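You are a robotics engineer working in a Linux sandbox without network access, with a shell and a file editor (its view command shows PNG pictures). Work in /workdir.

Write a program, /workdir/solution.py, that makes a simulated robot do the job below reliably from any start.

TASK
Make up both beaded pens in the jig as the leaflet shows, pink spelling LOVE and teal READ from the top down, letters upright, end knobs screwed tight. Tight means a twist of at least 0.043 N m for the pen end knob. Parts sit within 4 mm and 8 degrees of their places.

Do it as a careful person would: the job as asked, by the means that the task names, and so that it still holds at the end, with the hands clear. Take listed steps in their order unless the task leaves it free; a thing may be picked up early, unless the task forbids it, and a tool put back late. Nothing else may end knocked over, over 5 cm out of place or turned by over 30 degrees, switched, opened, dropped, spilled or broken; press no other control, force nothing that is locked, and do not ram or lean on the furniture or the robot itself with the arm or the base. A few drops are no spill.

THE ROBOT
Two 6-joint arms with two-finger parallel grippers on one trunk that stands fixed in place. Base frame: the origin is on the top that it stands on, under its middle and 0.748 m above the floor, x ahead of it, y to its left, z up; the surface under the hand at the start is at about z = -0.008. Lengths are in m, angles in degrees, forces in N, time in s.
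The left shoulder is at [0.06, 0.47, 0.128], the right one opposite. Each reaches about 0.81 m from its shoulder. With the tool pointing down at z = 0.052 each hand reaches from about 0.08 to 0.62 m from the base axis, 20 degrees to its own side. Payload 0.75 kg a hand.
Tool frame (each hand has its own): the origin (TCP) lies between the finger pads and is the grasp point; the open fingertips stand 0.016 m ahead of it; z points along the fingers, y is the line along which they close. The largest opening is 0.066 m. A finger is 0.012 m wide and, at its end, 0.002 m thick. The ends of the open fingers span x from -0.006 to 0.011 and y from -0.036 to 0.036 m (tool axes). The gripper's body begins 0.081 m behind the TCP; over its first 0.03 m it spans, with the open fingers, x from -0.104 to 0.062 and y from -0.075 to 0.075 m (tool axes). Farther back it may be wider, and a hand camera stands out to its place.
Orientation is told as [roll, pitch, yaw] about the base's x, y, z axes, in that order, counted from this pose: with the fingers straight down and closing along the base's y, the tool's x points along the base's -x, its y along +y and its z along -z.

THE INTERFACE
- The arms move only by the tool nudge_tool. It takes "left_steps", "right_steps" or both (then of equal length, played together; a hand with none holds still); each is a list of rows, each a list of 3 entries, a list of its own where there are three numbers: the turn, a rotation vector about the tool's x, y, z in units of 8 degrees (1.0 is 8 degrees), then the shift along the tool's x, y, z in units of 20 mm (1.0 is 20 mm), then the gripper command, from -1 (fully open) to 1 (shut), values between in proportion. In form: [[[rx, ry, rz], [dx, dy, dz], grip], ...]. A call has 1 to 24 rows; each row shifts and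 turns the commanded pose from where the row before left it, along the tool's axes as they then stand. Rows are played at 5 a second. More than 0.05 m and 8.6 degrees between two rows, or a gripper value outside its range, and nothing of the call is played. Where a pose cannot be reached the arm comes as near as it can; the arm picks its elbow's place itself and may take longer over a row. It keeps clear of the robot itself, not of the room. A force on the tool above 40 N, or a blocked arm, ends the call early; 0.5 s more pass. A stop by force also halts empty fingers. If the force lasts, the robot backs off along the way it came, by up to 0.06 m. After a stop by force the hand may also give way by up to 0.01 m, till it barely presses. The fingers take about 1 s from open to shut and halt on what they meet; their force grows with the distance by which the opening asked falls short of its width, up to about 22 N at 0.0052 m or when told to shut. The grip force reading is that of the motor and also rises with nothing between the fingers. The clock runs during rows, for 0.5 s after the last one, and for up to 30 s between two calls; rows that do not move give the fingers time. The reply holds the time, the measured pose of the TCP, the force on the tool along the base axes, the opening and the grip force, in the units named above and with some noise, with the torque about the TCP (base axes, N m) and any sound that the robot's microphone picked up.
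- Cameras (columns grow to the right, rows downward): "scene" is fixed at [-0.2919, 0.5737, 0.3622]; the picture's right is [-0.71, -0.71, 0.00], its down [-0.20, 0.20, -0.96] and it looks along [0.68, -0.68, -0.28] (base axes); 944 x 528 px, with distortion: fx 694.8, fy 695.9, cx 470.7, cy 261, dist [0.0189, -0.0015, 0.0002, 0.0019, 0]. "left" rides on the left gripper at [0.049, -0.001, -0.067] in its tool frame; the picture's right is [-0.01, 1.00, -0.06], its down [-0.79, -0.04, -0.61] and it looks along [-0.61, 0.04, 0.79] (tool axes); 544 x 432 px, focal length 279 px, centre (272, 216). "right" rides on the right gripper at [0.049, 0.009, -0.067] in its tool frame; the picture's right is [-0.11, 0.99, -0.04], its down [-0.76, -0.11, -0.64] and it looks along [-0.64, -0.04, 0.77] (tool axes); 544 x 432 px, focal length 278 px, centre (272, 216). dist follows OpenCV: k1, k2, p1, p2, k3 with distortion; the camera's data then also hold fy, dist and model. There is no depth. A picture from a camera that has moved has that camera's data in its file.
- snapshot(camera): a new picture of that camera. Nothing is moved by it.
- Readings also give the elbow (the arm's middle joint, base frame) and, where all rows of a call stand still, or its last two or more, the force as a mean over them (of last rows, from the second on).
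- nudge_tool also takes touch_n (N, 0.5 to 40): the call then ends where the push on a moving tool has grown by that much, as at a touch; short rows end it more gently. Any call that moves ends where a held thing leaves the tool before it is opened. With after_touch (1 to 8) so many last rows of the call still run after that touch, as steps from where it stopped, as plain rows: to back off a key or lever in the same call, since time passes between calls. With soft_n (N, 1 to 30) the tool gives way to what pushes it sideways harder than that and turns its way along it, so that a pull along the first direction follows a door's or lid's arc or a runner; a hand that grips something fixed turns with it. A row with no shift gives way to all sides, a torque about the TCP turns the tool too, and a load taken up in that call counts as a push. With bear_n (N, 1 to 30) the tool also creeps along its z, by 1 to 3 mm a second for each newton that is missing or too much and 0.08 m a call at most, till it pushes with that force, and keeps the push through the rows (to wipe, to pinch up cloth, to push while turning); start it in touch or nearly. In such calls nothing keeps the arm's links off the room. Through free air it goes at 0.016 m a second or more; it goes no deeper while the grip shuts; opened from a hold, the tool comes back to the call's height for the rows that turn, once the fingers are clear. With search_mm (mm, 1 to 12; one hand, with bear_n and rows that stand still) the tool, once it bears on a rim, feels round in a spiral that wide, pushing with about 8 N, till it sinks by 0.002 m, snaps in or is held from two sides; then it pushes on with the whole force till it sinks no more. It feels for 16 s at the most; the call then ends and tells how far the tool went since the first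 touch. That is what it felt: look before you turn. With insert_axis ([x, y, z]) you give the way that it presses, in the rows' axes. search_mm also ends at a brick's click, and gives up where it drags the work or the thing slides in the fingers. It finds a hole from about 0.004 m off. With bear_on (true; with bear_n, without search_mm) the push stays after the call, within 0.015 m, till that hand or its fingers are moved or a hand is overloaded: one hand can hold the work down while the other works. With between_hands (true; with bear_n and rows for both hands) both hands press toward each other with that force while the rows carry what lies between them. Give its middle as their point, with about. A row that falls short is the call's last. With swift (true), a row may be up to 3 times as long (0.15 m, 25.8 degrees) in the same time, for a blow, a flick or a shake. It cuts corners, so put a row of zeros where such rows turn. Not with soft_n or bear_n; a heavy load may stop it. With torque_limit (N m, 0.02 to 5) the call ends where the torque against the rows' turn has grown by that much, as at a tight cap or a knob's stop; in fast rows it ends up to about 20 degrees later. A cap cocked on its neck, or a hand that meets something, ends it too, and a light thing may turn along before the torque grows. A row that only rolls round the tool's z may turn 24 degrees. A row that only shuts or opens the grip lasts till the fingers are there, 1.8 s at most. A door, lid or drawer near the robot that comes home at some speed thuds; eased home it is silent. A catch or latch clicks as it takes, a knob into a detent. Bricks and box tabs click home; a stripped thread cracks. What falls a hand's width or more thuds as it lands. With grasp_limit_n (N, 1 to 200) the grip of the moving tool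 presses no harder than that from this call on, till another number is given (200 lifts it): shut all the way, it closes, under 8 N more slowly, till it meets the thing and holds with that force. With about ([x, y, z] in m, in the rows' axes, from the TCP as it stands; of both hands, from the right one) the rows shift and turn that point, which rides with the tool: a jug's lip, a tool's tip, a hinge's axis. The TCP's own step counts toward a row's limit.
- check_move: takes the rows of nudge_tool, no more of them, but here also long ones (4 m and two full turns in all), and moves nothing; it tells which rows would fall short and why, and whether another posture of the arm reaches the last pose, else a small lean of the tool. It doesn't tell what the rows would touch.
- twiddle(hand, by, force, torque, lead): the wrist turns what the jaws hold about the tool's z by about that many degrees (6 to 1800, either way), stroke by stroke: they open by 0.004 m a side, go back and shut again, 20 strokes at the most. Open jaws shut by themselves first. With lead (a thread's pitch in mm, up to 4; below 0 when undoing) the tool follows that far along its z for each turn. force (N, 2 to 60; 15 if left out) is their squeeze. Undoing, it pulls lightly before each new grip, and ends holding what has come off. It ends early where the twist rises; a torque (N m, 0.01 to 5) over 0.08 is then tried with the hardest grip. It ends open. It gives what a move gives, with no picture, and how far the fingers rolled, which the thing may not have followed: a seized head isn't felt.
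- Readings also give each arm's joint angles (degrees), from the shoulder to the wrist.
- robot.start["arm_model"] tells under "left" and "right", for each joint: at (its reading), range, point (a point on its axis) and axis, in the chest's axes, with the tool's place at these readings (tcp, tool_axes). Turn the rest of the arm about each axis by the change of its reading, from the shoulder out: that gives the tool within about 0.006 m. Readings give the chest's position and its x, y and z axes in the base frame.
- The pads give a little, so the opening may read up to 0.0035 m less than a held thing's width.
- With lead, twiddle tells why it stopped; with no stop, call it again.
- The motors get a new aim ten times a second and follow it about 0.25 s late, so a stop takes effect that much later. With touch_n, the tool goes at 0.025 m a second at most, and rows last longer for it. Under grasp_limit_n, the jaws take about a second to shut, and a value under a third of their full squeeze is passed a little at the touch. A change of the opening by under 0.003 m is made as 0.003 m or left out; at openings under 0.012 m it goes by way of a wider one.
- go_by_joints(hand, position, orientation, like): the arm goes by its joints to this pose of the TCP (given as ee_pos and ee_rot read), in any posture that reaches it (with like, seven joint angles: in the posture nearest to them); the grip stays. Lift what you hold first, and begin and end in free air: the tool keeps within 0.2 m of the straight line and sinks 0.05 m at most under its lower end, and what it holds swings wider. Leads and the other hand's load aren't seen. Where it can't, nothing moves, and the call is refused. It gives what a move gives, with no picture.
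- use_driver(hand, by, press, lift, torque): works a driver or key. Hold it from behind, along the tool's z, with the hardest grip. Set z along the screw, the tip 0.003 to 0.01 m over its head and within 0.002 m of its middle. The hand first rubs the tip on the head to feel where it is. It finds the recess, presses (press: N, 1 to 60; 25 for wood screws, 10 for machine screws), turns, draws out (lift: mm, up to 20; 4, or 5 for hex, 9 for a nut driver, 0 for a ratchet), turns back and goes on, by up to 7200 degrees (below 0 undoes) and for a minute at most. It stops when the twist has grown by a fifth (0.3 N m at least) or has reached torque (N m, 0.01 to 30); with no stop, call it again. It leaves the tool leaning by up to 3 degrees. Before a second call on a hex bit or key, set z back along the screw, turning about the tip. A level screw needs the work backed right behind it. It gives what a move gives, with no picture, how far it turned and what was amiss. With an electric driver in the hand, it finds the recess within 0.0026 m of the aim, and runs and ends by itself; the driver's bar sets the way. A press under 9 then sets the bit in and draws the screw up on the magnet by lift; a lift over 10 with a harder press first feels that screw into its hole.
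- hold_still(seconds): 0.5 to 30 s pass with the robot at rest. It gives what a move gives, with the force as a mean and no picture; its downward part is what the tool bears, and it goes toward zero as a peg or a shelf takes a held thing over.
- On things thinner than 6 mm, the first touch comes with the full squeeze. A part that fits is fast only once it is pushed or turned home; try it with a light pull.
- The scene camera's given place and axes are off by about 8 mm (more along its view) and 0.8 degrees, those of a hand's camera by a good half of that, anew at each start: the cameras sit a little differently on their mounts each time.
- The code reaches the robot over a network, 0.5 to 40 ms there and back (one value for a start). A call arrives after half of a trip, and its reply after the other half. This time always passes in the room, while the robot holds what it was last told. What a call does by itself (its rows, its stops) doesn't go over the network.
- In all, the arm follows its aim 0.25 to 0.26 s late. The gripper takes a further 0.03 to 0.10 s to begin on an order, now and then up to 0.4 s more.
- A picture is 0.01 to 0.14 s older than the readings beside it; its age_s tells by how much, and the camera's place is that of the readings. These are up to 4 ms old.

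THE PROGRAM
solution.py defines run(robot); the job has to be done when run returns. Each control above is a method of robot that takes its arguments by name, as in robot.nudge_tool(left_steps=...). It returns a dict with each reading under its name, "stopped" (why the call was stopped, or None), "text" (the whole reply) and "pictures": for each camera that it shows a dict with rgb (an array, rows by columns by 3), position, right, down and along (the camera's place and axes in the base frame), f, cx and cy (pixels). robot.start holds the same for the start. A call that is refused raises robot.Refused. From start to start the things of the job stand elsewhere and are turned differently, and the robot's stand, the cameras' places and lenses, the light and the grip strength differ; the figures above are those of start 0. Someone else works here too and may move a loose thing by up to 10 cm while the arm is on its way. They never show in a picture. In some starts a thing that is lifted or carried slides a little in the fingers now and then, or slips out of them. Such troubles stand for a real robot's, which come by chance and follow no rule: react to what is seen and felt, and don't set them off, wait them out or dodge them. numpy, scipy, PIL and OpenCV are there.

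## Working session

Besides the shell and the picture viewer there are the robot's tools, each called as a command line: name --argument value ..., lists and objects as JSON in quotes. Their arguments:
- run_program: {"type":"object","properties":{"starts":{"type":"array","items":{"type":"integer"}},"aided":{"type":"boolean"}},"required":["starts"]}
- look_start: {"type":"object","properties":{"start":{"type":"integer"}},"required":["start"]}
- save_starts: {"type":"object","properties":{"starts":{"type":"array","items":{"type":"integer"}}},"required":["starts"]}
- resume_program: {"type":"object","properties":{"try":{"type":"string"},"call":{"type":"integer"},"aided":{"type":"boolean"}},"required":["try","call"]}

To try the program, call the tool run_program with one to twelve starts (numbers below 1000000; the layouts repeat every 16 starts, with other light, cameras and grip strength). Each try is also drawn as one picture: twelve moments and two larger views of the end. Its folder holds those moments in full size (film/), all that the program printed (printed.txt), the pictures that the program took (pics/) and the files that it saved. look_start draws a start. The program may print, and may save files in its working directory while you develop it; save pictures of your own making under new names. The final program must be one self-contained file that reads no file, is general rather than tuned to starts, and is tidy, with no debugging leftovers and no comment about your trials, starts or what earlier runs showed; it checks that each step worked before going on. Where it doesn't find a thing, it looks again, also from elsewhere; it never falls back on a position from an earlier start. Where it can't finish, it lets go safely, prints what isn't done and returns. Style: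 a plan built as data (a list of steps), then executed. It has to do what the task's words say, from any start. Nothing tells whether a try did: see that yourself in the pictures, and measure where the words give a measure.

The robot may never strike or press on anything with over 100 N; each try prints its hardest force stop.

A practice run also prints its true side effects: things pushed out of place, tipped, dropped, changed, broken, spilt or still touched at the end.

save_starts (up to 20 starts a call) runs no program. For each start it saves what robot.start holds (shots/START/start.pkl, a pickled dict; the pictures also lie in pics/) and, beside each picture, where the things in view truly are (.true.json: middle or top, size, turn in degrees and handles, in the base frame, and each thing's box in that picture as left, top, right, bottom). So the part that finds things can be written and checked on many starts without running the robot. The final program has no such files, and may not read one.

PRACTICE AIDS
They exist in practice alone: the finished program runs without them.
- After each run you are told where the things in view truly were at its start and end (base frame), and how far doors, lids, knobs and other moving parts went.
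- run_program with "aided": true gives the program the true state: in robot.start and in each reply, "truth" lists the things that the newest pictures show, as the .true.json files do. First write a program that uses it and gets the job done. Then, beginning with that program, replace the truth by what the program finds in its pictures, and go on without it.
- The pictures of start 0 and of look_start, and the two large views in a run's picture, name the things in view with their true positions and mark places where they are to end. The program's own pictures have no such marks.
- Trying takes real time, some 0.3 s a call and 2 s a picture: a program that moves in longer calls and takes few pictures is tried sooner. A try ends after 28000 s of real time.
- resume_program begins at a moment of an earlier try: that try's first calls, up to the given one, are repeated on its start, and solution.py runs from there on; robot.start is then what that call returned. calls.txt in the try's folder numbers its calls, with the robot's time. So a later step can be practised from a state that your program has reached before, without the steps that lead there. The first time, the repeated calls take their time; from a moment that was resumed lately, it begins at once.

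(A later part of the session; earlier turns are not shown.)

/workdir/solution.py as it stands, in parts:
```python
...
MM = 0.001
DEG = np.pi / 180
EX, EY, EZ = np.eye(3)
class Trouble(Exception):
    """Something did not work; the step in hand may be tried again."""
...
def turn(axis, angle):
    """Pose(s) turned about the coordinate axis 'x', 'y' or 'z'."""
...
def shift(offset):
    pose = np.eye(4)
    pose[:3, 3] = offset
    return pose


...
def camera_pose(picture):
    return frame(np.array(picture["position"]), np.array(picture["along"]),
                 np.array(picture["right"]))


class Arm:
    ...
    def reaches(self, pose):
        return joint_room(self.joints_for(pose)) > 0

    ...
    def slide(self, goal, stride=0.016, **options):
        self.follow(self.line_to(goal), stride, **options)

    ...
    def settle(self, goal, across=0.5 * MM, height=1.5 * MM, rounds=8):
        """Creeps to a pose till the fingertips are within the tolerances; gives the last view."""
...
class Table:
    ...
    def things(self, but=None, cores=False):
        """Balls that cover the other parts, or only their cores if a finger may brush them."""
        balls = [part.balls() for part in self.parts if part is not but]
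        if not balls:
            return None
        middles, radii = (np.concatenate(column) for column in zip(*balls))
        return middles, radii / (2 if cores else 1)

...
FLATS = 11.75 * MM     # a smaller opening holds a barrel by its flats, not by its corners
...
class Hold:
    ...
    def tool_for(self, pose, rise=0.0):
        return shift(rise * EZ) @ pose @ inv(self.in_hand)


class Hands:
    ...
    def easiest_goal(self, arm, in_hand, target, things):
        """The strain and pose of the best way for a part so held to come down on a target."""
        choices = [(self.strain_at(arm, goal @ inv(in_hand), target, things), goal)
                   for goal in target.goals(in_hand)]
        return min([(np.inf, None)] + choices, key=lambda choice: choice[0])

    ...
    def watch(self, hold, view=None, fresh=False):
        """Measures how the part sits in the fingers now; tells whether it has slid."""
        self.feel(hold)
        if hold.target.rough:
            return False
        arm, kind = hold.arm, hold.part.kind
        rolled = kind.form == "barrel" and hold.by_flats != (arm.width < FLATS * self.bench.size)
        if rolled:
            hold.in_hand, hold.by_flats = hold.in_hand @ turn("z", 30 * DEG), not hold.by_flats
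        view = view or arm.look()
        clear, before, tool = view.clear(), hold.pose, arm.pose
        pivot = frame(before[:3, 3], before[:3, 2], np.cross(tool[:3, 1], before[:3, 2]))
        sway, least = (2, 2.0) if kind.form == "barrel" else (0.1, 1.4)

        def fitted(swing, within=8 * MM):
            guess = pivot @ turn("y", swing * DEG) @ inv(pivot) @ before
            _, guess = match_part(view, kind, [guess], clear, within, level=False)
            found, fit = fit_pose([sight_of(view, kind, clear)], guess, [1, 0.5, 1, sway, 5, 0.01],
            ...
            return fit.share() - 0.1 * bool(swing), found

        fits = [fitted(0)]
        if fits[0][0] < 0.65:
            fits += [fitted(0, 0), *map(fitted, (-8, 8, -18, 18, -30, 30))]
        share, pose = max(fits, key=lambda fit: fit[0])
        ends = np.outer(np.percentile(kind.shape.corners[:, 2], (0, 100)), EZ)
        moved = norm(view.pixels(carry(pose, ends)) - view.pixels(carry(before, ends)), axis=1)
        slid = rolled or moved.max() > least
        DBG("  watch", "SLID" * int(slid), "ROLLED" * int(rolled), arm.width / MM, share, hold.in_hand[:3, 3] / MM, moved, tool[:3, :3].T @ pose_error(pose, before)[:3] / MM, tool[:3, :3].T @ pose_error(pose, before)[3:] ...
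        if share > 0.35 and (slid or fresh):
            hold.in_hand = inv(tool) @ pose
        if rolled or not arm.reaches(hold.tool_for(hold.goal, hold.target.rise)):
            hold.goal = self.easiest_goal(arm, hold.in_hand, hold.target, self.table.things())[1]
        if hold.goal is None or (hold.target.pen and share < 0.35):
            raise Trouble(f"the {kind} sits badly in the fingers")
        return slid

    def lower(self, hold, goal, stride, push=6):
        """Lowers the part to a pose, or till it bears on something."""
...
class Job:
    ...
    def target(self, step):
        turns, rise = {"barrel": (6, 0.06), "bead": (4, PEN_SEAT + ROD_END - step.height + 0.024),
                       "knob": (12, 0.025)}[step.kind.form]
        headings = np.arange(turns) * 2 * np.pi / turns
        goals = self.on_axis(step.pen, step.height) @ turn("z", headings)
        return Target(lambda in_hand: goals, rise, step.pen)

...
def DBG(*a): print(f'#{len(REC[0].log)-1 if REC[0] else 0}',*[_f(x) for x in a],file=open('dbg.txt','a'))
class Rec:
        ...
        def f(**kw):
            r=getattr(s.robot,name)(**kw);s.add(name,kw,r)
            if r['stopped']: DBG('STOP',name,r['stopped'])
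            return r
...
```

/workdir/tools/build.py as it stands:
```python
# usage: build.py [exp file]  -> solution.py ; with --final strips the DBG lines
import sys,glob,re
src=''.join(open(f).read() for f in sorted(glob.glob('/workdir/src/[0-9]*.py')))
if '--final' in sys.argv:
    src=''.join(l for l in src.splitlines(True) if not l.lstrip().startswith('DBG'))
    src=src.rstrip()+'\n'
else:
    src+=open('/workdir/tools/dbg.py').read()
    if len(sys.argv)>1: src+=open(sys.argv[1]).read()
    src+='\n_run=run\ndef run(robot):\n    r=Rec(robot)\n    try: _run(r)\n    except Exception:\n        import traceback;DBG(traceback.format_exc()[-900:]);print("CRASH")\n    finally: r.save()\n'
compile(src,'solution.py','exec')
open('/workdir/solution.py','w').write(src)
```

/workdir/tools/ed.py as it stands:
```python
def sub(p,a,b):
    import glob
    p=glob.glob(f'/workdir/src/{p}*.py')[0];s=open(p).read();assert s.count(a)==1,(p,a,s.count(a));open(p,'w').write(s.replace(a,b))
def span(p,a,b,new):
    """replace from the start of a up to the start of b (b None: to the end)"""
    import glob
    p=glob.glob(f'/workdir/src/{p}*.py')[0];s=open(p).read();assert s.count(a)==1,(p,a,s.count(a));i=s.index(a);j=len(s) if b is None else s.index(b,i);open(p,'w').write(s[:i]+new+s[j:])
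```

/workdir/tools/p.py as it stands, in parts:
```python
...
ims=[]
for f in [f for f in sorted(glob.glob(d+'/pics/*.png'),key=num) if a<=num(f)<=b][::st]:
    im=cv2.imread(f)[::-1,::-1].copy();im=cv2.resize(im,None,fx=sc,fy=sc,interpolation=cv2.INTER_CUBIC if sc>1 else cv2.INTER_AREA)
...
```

View /workdir/v/a.png

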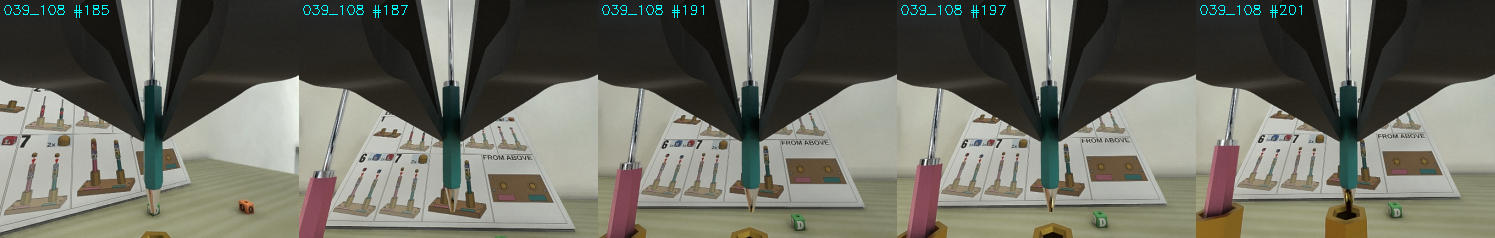

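```bash
cd /workdir && python - <<'E'
exec(open('/workdir/tools/ed.py').read())
sub('70','''        rolled = kind.form == "barrel" and hold.by_flats != (arm.width < FLATS * self.bench.size)
        if rolled:
            hold.in_hand, hold.by_flats = hold.in_hand @ turn("z", 30 * DEG), not hold.by_flats
''','''        if kind.form == "barrel" and hold.by_flats != (arm.width < FLATS * self.bench.size):
            hold.in_hand, hold.by_flats = hold.in_hand @ turn("z", 30 * DEG), not hold.by_flats
            DBG("  watch ROLLED", arm.width / MM)
            self.aim_anew(hold)
            return True
''')
sub('70','''        slid = rolled or moved.max() > least
''','''        slid = moved.max() > least
''')
sub('70',''' "ROLLED" * int(rolled),''','')
sub('70','''        if rolled or not arm.reaches(hold.tool_for(hold.goal, hold.target.rise)):
            hold.goal = self.easiest_goal(arm, hold.in_hand, hold.target, self.table.things())[1]
        if hold.goal is None or (hold.target.pen and share < 0.35):
            raise Trouble(f"the {kind} sits badly in the fingers")
        return slid
''','''        if hold.target.pen and share < 0.35:
            raise Trouble(f"the {kind} sits badly in the fingers")
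        if not arm.reaches(hold.tool_for(hold.goal, hold.target.rise)):
            self.aim_anew(hold)
        return slid

    def aim_anew(self, hold):
        """Picks the goal that suits a part after it has moved in the fingers."""
        _, hold.goal = self.easiest_goal(hold.arm, hold.in_hand, hold.target, self.table.things())
        if hold.goal is None:
            raise Trouble(f"the {hold.part.kind} has turned too far in the fingers")
''')
E
python tools/build.py --final; awk 'length>100' solution.py; grep -n -i -E "DBG|save_job|trace|truth|pickle|open\(|rolled" solution.py; python -c "import solution"; sed -n '/def watch/,/def lower/p;/def seat/,/def sight_rod/p' solution.py
```

```text
1574:    by_flats: bool = False      # whether a barrel has rolled off its corners in the fingers
    def watch(self, hold, view=None, fresh=False):
        """Measures how the part sits in the fingers now; tells whether it has slid."""
        self.feel(hold)
        if hold.target.rough:
            return False
        arm, kind = hold.arm, hold.part.kind
        if kind.form == "barrel" and hold.by_flats != (arm.width < FLATS * self.bench.size):
            hold.in_hand, hold.by_flats = hold.in_hand @ turn("z", 30 * DEG), not hold.by_flats
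            self.aim_anew(hold)
            return True
        view = view or arm.look()
        clear, before, tool = view.clear(), hold.pose, arm.pose
        pivot = frame(before[:3, 3], before[:3, 2], np.cross(tool[:3, 1], before[:3, 2]))
        sway, least = (2, 2.0) if kind.form == "barrel" else (0.1, 1.4)

        def fitted(swing, within=8 * MM):
            guess = pivot @ turn("y", swing * DEG) @ inv(pivot) @ before
            _, guess = match_part(view, kind, [guess], clear, within, level=False)
            found, fit = fit_pose([sight_of(view, kind, clear)], guess, [1, 0.5, 1, sway, 5, 0.01],
                                  pivot, (6, 4, 3, 2, 2), before)
            return fit.share() - 0.1 * bool(swing), found

        fits = [fitted(0)]
        if fits[0][0] < 0.65:
            fits += [fitted(0, 0), *map(fitted, (-8, 8, -18, 18, -30, 30))]
        share, pose = max(fits, key=lambda fit: fit[0])
        ends = np.outer(np.percentile(kind.shape.corners[:, 2], (0, 100)), EZ)
        moved = norm(view.pixels(carry(pose, ends)) - view.pixels(carry(before, ends)), axis=1)
        slid = moved.max() > least
        if share > 0.35 and (slid or fresh):
            hold.in_hand = inv(tool) @ pose
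        if hold.target.pen and share < 0.35:
            raise Trouble(f"the {kind} sits badly in the fingers")
        if not arm.reaches(hold.tool_for(hold.goal, hold.target.rise)):
            self.aim_anew(hold)
        return slid

    def aim_anew(self, hold):
        """Picks the goal that suits a part after it has moved in the fingers."""
        _, hold.goal = self.easiest_goal(hold.arm, hold.in_hand, hold.target, self.table.things())
        if hold.goal is None:
            raise Trouble(f"the {hold.part.kind} has turned too far in the fingers")

    def lower(self, hold, goal, stride, push=6):
    def seat(self, hold, step):
        hands, bench = self.hands, self.bench
        bench.tops[step.pen] = SOCKET_TOP
        for _ in range(3):
            bench.go(hold.arm, hold.tool_for(hold.goal, 0.06))
            if not hands.watch(hold):
                break
        for rise in (0.05, 0.03):
            hold.arm.slide(hold.tool_for(hold.goal, rise), 0.008)
            hands.watch(hold, hold.arm.settle(hold.tool_for(hold.goal, rise), 1 * MM))
        hold.lodges = hold.goal[2, 3] + 17 * MM
        hands.lower(hold, shift(5 * MM * EZ) @ hold.goal, 5 * MM)
        if hold.pose[2, 3] > hold.lodges:
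            raise Trouble("it does not go into its socket")
        hands.release(hold, 0.06)

    def sight_rod(self, hold, pen, length):
```

```bash
cd /workdir && python - <<'E'
exec(open('/workdir/tools/ed.py').read())
sub('80','''        for rise in (0.05, 0.03):
            hold.arm.slide(hold.tool_for(hold.goal, rise), 0.008)
            hands.watch(hold, hold.arm.settle(hold.tool_for(hold.goal, rise), 1 * MM))
        hold.lodges = hold.goal[2, 3] + 17 * MM
        hands.lower(hold, shift(5 * MM * EZ) @ hold.goal, 5 * MM)
''','''        goal = hold.goal
        for rise in (0.05, 0.03):
            hold.arm.slide(hold.tool_for(goal, rise), 0.008)
            hands.watch(hold, hold.arm.settle(hold.tool_for(goal, rise), 1 * MM))
            if hold.goal is not goal:
                raise Trouble("it has turned in the fingers")
        hold.lodges = goal[2, 3] + 17 * MM
        hands.lower(hold, shift(5 * MM * EZ) @ goal, 5 * MM)
''')
E
python tools/build.py --final; awk 'length>100' solution.py; python -c "import solution"; cp -r src old/src_040; md5sum solution.py
```

```text
c4adcbb3f4e3c2a87a030f5e1468a36d  solution.py
```

run_program --starts '[116,117,118,119,120,121,122,123]' --aided false

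```text
start 116: the program ran to its end; ended at 2332 s after 1700 calls; force stops 0; side effects: none; picture: runs/040_start116/film.png
truly, at the start (base frame, m): pink pen barrel middle [0.281, 0.126, 0.01], turned 83.0 degrees; white letter bead middle [0.433, -0.151, 0.001], turned -36.0 degrees; purple letter bead middle [0.462, -0.226, 0.001], turned -148.0 degrees; orange letter bead middle [0.424, -0.198, 0.001], turned -47.0 degrees; red letter bead middle [0.457, -0.09, 0.001], turned -52.0 degrees; teal pen barrel middle [0.325, 0.117, 0.011], turned -98.0 degrees; green letter bead middle [0.408, -0.288, 0.001], turned 65.0 degrees; yellow letter bead middle [0.278, -0.012, 0.001], turned 68.0 degrees; white letter bead middle [0.471, -0.128, 0.001], turned -130.0 degrees; blue letter bead middle [0.302, -0.092, 0.001], turned -114.0 degrees; pen end knob middle [0.42, -0.116, 0.002], turned -136.0 degrees; pen end knob middle [0.527, 0.114, 0.002], turned 34.0 degrees; pen rest middle [0.305, 0.126, 0.001], turned -97.0 degrees; flower type block middle [0.362, 0.283, 0.005], turned -48.0 degrees; letter b type block middle [0.428, 0.325, 0.005], turned -50.0 degrees; letter i type block middle [0.296, 0.347, 0.006], turned -125.0 degrees
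truly, at the end (base frame, m): pink pen barrel middle [0.36, -0.09, 0.081], turned -97.0 degrees; white letter bead middle [0.36, -0.09, 0.098], turned -99.0 degrees; purple letter bead middle [0.36, -0.09, 0.113], turned 172.0 degrees; orange letter bead middle [0.36, -0.09, 0.127], turned -7.0 degrees; red letter bead middle [0.36, -0.09, 0.142], turned -9.0 degrees; pen end knob middle [0.36, -0.09, 0.157], turned -83.0 degrees; pen end knob middle [0.351, -0.169, 0.157], turned -64.0 degrees; type chase middle [0.426, 0.636, 0.002], turned -53.0 degrees; letter b type block middle [0.428, 0.325, 0.005], turned -50.0 degrees; spacing bar middle [0.341, 0.813, 0.001], turned -94.0 degrees; spacing bar middle [0.387, 0.808, 0.001], turned -98.0 degrees
seat the teal barrel (teal pen): it does not go into its socket
seat the teal barrel (teal pen): the teal barrel has turned too far in the fingers

start 117: the program ran to its end; ended at 1990 s after 1479 calls; force stops 0; side effects: none; picture: runs/040_start117/film.png
truly, at the start (base frame, m): pink pen barrel middle [0.361, 0.118, 0.017], turned 86.0 degrees; white letter bead middle [0.113, -0.248, 0.005], turned -61.0 degrees; purple letter bead middle [0.367, -0.246, 0.005], turned 57.0 degrees; orange letter bead middle [0.423, -0.177, 0.005], turned 6.0 degrees; red letter bead middle [0.345, -0.346, 0.005], turned -6.0 degrees; teal pen barrel middle [0.412, 0.119, 0.017], turned 86.0 degrees; green letter bead middle [0.172, -0.158, 0.005], turned 35.0 degrees; yellow letter bead middle [0.276, -0.418, 0.005], turned -106.0 degrees; white letter bead middle [0.291, -0.11, 0.005], turned 36.0 degrees; blue letter bead middle [0.219, -0.025, 0.005], turned 100.0 degrees; pen end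 knob middle [0.258, -0.166, 0.006], turned -108.0 degrees; pen end knob middle [0.213, 0.089, 0.006], turned -140.0 degrees; pen rest middle [0.388, 0.143, 0.006], turned -89.0 degrees; leaflet middle [0.581, -0.234, 0.137], turned -100.0 degrees; flower type block middle [0.306, 0.327, 0.009], turned -53.0 degrees; letter b type block middle [0.373, 0.334, 0.009], turned -68.0 degrees
truly, at the end (base frame, m): pink pen barrel middle [0.359, -0.074, 0.091], turned -29.0 degrees; white letter bead middle [0.358, -0.074, 0.109], turned 90.0 degrees; purple letter bead middle [0.359, -0.074, 0.124], turned -91.0 degrees; orange letter bead middle [0.359, -0.074, 0.139], turned -91.0 degrees; red letter bead middle [0.359, -0.074, 0.154], turned -1.0 degrees; teal pen barrel middle [0.36, -0.159, 0.091], turned -30.0 degrees; green letter bead middle [0.36, -0.158, 0.109], turned -1.0 degrees; yellow letter bead middle [0.36, -0.158, 0.124], turned 89.0 degrees; white letter bead middle [0.36, -0.158, 0.139], turned 179.0 degrees; blue letter bead middle [0.36, -0.158, 0.154], turned 178.0 degrees; pen end knob middle [0.359, -0.074, 0.171], turned -157.0 degrees; pen end knob middle [0.36, -0.158, 0.171], turned 140.0 degrees; letter x type block middle [0.238, 0.484, 0.009], turned -26.0 degrees; letter i type block middle [0.29, 0.462, 0.009], turned -40.0 degrees; letter l type block middle [0.227, 0.403, 0.01], turned -74.0 degrees; letter s type block middle [0.305, 0.4, 0.01], turned -107.0 degrees

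start 118: the program ran to its end; ended at 2271 s after 1698 calls; force stops 0; side effects: none; picture: runs/040_start118/film.png
truly, at the start (base frame, m): pink pen barrel middle [0.141, 0.126, 0.018], turned -52.0 degrees; purple letter bead middle [0.254, 0.024, 0.007], turned 49.0 degrees; orange letter bead middle [0.422, 0.073, 0.007], turned -79.0 degrees; red letter bead middle [0.282, -0.234, 0.007], turned -93.0 degrees; teal pen barrel middle [0.183, 0.15, 0.018], turned -52.0 degrees; green letter bead middle [0.313, -0.153, 0.007], turned -66.0 degrees; yellow letter bead middle [0.365, -0.236, 0.007], turned 163.0 degrees; white letter bead middle [0.409, -0.217, 0.007], turned 40.0 degrees; blue letter bead middle [0.184, 0.027, 0.007], turned 49.0 degrees; pen end knob middle [0.27, 0.14, 0.008], turned -104.0 degrees; pen end knob middle [0.493, 0.25, 0.008], turned 157.0 degrees; leaflet middle [0.592, -0.055, 0.135], turned -87.0 degrees; pen rest middle [0.153, 0.153, 0.007], turned -60.0 degrees; flower type block middle [0.281, 0.448, 0.011], turned -126.0 degrees; letter b type block middle [0.34, 0.466, 0.011], turned -81.0 degrees; letter i type block middle [0.218, 0.475, 0.01], turned -55.0 degrees
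truly, at the end (base frame, m): pink pen barrel middle [0.343, 0.061, 0.096], turned 31.0 degrees; white letter bead middle [0.344, -0.03, 0.147], turned 180.0 degrees; purple letter bead middle [0.344, 0.062, 0.131], turned 0.0 degrees; orange letter bead middle [0.344, 0.062, 0.147], turned 179.0 degrees; red letter bead middle [0.343, 0.063, 0.163], turned 180.0 degrees; teal pen barrel middle [0.344, -0.03, 0.096], turned -30.0 degrees; green letter bead middle [0.344, -0.03, 0.115], turned -90.0 degrees; yellow letter bead middle [0.344, -0.03, 0.131], turned 89.0 degrees; white letter bead middle [0.344, 0.061, 0.115], turned 179.0 degrees; blue letter bead middle [0.344, -0.03, 0.163], turned -1.0 degrees; pen end knob middle [0.344, 0.063, 0.18], turned -161.0 degrees; pen end knob middle [0.344, -0.03, 0.18], turned 65.0 degrees; letter l type block middle [0.209, 0.527, 0.011], turned -75.0 degrees; letter i type block middle [0.218, 0.475, 0.01], turned -55.0 degrees; letter s type block middle [0.271, 0.538, 0.01], turned -49.0 degrees; flower type block middle [0.281, 0.448, 0.011], turned -126.0 degrees

start 119: the program ran to its end; ended at 2436 s after 1798 calls; force stops 0; side effects: none; picture: runs/040_start119/film.png
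truly, at the start (base frame, m): pink pen barrel middle [0.326, 0.183, 0.01], turned 46.0 degrees; white letter bead middle [0.26, 0.07, -0.001], turned 19.0 degrees; purple letter bead middle [0.288, -0.309, -0.001], turned -47.0 degrees; orange letter bead middle [0.251, -0.066, -0.001], turned -14.0 degrees; red letter bead middle [0.356, -0.125, -0.001], turned -40.0 degrees; teal pen barrel middle [0.373, 0.197, 0.01], turned 10.0 degrees; green letter bead middle [0.473, 0.044, -0.001], turned 36.0 degrees; yellow letter bead middle [0.268, -0.176, -0.001], turned -89.0 degrees; white letter bead middle [0.45, -0.133, -0.001], turned -21.0 degrees; blue letter bead middle [0.445, -0.198, -0.001], turned -77.0 degrees; pen end knob middle [0.21, -0.037, 0.0], turned -137.0 degrees; pen end knob middle [0.208, 0.286, 0.0], turned -37.0 degrees; pen rest middle [0.344, 0.205, -0.001], turned -76.0 degrees; leaflet middle [0.612, 0.088, 0.132], turned -82.0 degrees; flower type block middle [0.245, 0.415, 0.003], turned -77.0 degrees
truly, at the end (base frame, m): pink pen barrel middle [0.345, 0.062, 0.081], turned -85.0 degrees; white letter bead middle [0.345, 0.063, 0.098], turned 6.0 degrees; purple letter bead middle [0.345, 0.063, 0.113], turned 96.0 degrees; orange letter bead middle [0.345, 0.063, 0.128], turned 4.0 degrees; red letter bead middle [0.344, 0.064, 0.142], turned -86.0 degrees; teal pen barrel middle [0.353, -0.02, 0.081], turned -25.0 degrees; green letter bead middle [0.353, -0.021, 0.098], turned 93.0 degrees; yellow letter bead middle [0.353, -0.021, 0.113], turned 3.0 degrees; white letter bead middle [0.353, -0.021, 0.128], turned 93.0 degrees; blue letter bead middle [0.353, -0.02, 0.142], turned 4.0 degrees; pen end knob middle [0.344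, 0.064, 0.158], turned -170.0 degrees; pen end knob middle [0.353, -0.02, 0.158], turned -10.0 degrees; letter s type block middle [0.254, 0.541, 0.003], turned -127.0 degrees; letter l type block middle [0.188, 0.542, 0.003], turned -103.0 degrees; letter i type block middle [0.184, 0.46, 0.002], turned -41.0 degrees; flower type block middle [0.245, 0.415, 0.003], turned -77.0 degrees
thread the purple V bead (pink pen): stopped in row 11 (right hand): the held thing left the tool; the commanded pose is now the measured one

start 120: the program ran to its end; ended at 2435 s after 1818 calls; force stops 0; side effects: none; picture: runs/040_start120/film.png
truly, at the start (base frame, m): pink pen barrel middle [0.167, 0.235, 0.01], turned 87.0 degrees; white letter bead middle [0.243, -0.018, 0.0], turned 114.0 degrees; purple letter bead middle [0.335, -0.242, 0.0], turned -144.0 degrees; orange letter bead middle [0.351, -0.329, 0.0], turned 90.0 degrees; red letter bead middle [0.53, -0.158, 0.0], turned 93.0 degrees; teal pen barrel middle [0.214, 0.246, 0.01], turned 84.0 degrees; green letter bead middle [0.204, 0.035, 0.0], turned -140.0 degrees; yellow letter bead middle [0.449, 0.096, 0.0], turned 48.0 degrees; white letter bead middle [0.434, -0.064, 0.0], turned 167.0 degrees; blue letter bead middle [0.454, -0.169, 0.0], turned -165.0 degrees; pen end knob middle [0.447, 0.032, 0.001], turned -163.0 degrees; pen end knob middle [0.386, 0.326, 0.001], turned -83.0 degrees; leaflet middle [0.584, 0.175, 0.115], turned -84.0 degrees; pen rest middle [0.187, 0.262, 0.0], turned -77.0 degrees; flower type block middle [0.269, 0.456, 0.004], turned -135.0 degrees
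truly, at the end (base frame, m): pink pen barrel middle [0.345, 0.09, 0.089], turned 33.0 degrees; white letter bead middle [0.345, 0.09, 0.107], turned 93.0 degrees; purple letter bead middle [0.345, 0.09, 0.123], turned 3.0 degrees; orange letter bead middle [0.345, 0.091, 0.139], turned -90.0 degrees; red letter bead middle [0.345, 0.091, 0.155], turned -175.0 degrees; teal pen barrel middle [0.354, 0.002, 0.089], turned -25.0 degrees; green letter bead middle [0.355, 0.001, 0.107], turned -175.0 degrees; yellow letter bead middle [0.354, 0.002, 0.123], turned 4.0 degrees; white letter bead middle [0.354, 0.002, 0.139], turned -85.0 degrees; blue letter bead middle [0.354, 0.002, 0.155], turned -175.0 degrees; pen end knob middle [0.354, 0.002, 0.172], turned 137.0 degrees; pen end knob middle [0.345, 0.09, 0.172], turned 2.0 degrees; letter s type block middle [0.225, 0.558, 0.004], turned -75.0 degrees; letter i type block middle [0.177, 0.501, 0.003], turned -127.0 degrees; flower type block middle [0.269, 0.456, 0.004], turned -135.0 degrees; letter l type block middle [0.167, 0.554, 0.003], turned -63.0 degrees

start 121: the program ran to its end; ended at 2449 s after 1857 calls; force stops 0; side effects: none; picture: runs/040_start121/film.png
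truly, at the start (base frame, m): pink pen barrel middle [0.138, 0.139, 0.012], turned 96.0 degrees; white letter bead middle [0.369, -0.241, 0.002], turned 147.0 degrees; purple letter bead middle [0.316, 0.112, 0.002], turned -164.0 degrees; orange letter bead middle [0.488, -0.283, 0.002], turned -51.0 degrees; red letter bead middle [0.412, 0.111, 0.002], turned -78.0 degrees; teal pen barrel middle [0.184, 0.152, 0.012], turned 96.0 degrees; green letter bead middle [0.373, -0.363, 0.002], turned -6.0 degrees; yellow letter bead middle [0.166, -0.288, 0.002], turned 125.0 degrees; white letter bead middle [0.254, -0.03, 0.002], turned 176.0 degrees; blue letter bead middle [0.426, -0.239, 0.002], turned -45.0 degrees; pen end knob middle [0.326, 0.211, 0.003], turned -77.0 degrees; pen end knob middle [0.374, 0.074, 0.003], turned 24.0 degrees; letter b type block middle [0.383, 0.427, 0.006], turned -47.0 degrees; heart type block middle [0.381, 0.513, 0.006], turned -70.0 degrees; letter e type block middle [0.457, 0.464, 0.006], turned -107.0 degrees; letter s type block middle [0.319, 0.495, 0.006], turned -104.0 degrees
truly, at the end (base frame, m): pink pen barrel middle [0.351, 0.001, 0.091], turned -97.0 degrees; white letter bead middle [0.35, 0.001, 0.11], turned 176.0 degrees; purple letter bead middle [0.35, 0.0, 0.125], turned 87.0 degrees; orange letter bead middle [0.35, 0.0, 0.141], turned -3.0 degrees; red letter bead middle [0.35, 0.0, 0.157], turned -95.0 degrees; teal pen barrel middle [0.346, -0.086, 0.091], turned -33.0 degrees; green letter bead middle [0.347, -0.085, 0.11], turned 174.0 degrees; yellow letter bead middle [0.347, -0.085, 0.125], turned -96.0 degrees; white letter bead middle [0.347, -0.085, 0.141], turned 84.0 degrees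; blue letter bead middle [0.348, -0.084, 0.157], turned 84.0 degrees; pen end knob middle [0.347, -0.085, 0.175], turned -113.0 degrees; pen end knob middle [0.35, 0.0, 0.175], turned 81.0 degrees; letter l type block middle [0.263, 0.481, 0.006], turned -66.0 degrees; letter x type block middle [0.261, 0.559, 0.006], turned -136.0 degrees; letter i type block middle [0.246, 0.43, 0.006], turned -110.0 degrees; letter s type block middle [0.319, 0.495, 0.006], turned -104.0 degrees
thread the white E bead (teal pen): stopped in row 11 (right hand): the held thing left the tool; the commanded pose is now the measured one

start 122: the program ran to its end; ended at 1990 s after 1495 calls; force stops 0; side effects: none; picture: runs/040_start122/film.png
truly, at the start (base frame, m): pink pen barrel middle [0.15, -0.043, 0.01], turned 103.0 degrees; white letter bead middle [0.193, -0.187, 0.0], turned -179.0 degrees; purple letter bead middle [0.273, -0.125, 0.0], turned 30.0 degrees; orange letter bead middle [0.202, -0.257, 0.0], turned -88.0 degrees; red letter bead middle [0.329, -0.299, 0.0], turned 61.0 degrees; teal pen barrel middle [0.195, -0.028, 0.01], turned 103.0 degrees; green letter bead middle [0.493, -0.329, 0.0], turned -106.0 degrees; yellow letter bead middle [0.36, -0.41, 0.0], turned -11.0 degrees; white letter bead middle [0.286, -0.214, 0.0], turned -168.0 degrees; blue letter bead middle [0.432, -0.079, 0.0], turned 75.0 degrees; pen end knob middle [0.496, -0.146, 0.001], turned -110.0 degrees; pen end knob middle [0.365, 0.142, 0.001], turned 26.0 degrees; pen rest middle [0.167, -0.018, 0.0], turned -72.0 degrees; flower type block middle [0.268, 0.237, 0.004], turned -77.0 degrees; letter i type block middle [0.214, 0.244, 0.004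], turned -35.0 degrees; letter b type block middle [0.343, 0.253, 0.004], turned -59.0 degrees
truly, at the end (base frame, m): pink pen barrel middle [0.363, -0.159, 0.08], turned -27.0 degrees; white letter bead middle [0.363, -0.159, 0.096], turned 4.0 degrees; purple letter bead middle [0.363, -0.159, 0.111], turned 94.0 degrees; orange letter bead middle [0.363, -0.159, 0.125], turned 94.0 degrees; red letter bead middle [0.363, -0.159, 0.139], turned -86.0 degrees; teal pen barrel middle [0.372, -0.239, 0.08], turned 96.0 degrees; green letter bead middle [0.372, -0.239, 0.096], turned 4.0 degrees; yellow letter bead middle [0.372, -0.24, 0.111], turned 4.0 degrees; white letter bead middle [0.373, -0.24, 0.125], turned -177.0 degrees; blue letter bead middle [0.373, -0.241, 0.139], turned 94.0 degrees; pen end knob middle [0.373, -0.241, 0.155], turned -33.0 degrees; pen end knob middle [0.363, -0.159, 0.155], turned 43.0 degrees; type chase middle [0.235, 0.571, 0.002], turned -69.0 degrees; letter i type block middle [0.243, 0.383, 0.004], turned -130.0 degrees; letter x type block middle [0.186, 0.384, 0.004], turned -48.0 degrees; heart type block middle [0.337, 0.441, 0.004], turned -80.0 degrees

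start 123: the program ran to its end; ended at 2526 s after 1835 calls; force stops 0; side effects: none; picture: runs/040_start123/film.png
truly, at the start (base frame, m): pink pen barrel middle [0.357, 0.234, 0.011], turned -168.0 degrees; white letter bead middle [0.413, 0.028, 0.0], turned -67.0 degrees; purple letter bead middle [0.399, -0.075, 0.0], turned 27.0 degrees; orange letter bead middle [0.386, -0.004, 0.0], turned -20.0 degrees; red letter bead middle [0.337, -0.252, 0.0], turned 61.0 degrees; teal pen barrel middle [0.406, 0.251, 0.011], turned 152.0 degrees; green letter bead middle [0.25, 0.084, 0.0], turned -129.0 degrees; yellow letter bead middle [0.394, 0.099, 0.0], turned 117.0 degrees; white letter bead middle [0.311, 0.098, 0.0], turned 59.0 degrees; blue letter bead middle [0.351, -0.319, 0.0], turned 56.0 degrees; pen end knob middle [0.442, 0.01, 0.001], turned -62.0 degrees; pen end knob middle [0.088, 0.174, 0.001], turned 137.0 degrees; pen rest middle [0.379, 0.258, 0.001], turned -69.0 degrees; leaflet middle [0.59, 0.016, 0.128], turned -90.0 degrees; flower type block middle [0.278, 0.433, 0.005], turned -119.0 degrees; letter b type block middle [0.34, 0.477, 0.006], turned -76.0 degrees
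truly, at the end (base frame, m): pink pen barrel middle [0.343, 0.05, 0.078], turned -92.0 degrees; white letter bead middle [0.346, -0.025, 0.122], turned 1.0 degrees; purple letter bead middle [0.343, 0.05, 0.108], turned -179.0 degrees; orange letter bead middle [0.343, 0.05, 0.122], turned -88.0 degrees; red letter bead middle [0.343, 0.05, 0.136], turned -179.0 degrees; teal pen barrel middle [0.346, -0.026, 0.078], turned -26.0 degrees; green letter bead middle [0.346, -0.025, 0.095], turned -92.0 degrees; yellow letter bead middle [0.346, -0.025, 0.108], turned 88.0 degrees; white letter bead middle [0.343, 0.05, 0.095], turned 90.0 degrees; blue letter bead middle [0.346, -0.025, 0.136], turned -177.0 degrees; pen end knob middle [0.346, -0.024, 0.152], turned 137.0 degrees; pen end knob middle [0.343, 0.05, 0.152], turned 151.0 degrees; letter i type block middle [0.203, 0.475, 0.006], turned -132.0 degrees; letter l type block middle [0.193, 0.54, 0.004], turned -134.0 degrees; letter s type block middle [0.273, 0.527, 0.004], turned -116.0 degrees; flower type block middle [0.278, 0.433, 0.005], turned -119.0 degrees
```

```bash
cd /workdir && md5sum solution.py && cat > tools/e.py <<'E'
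# usage: e.py run -> for each start the last picture of squaring the pink and the teal pen
import sys,glob,os,cv2,json,numpy as np
num=lambda f:int(os.path.basename(f).split('_')[0]);cols=[]
for d in sorted(glob.glob(f'/workdir/runs/{sys.argv[1]}_start*')):
    F=sorted(glob.glob(d+'/pics/*.png'),key=num);P=[np.array(json.load(open(f[:-3]+'json'))['position']) for f in F]
    k=max(i for i in range(len(F)-1) if np.linalg.norm(P[i][:2]-P[-1][:2])>.06)
    ims=[cv2.resize(cv2.imread(f)[::-1,::-1][190:400,250:350],None,fx=2,fy=2,interpolation=cv2.INTER_CUBIC) for f in (F[k],F[-1])]
    im=np.vstack(ims);im=np.uint8(255*(im/255)**.75);cv2.putText(im,d[-3:],(3,16),0,.55,(255,255,0),1);cols.append(im)
cv2.imwrite('/workdir/v/a.png',np.hstack(cols))
E
python tools/e.py 040
```

```text
c4adcbb3f4e3c2a87a030f5e1468a36d  solution.py
```

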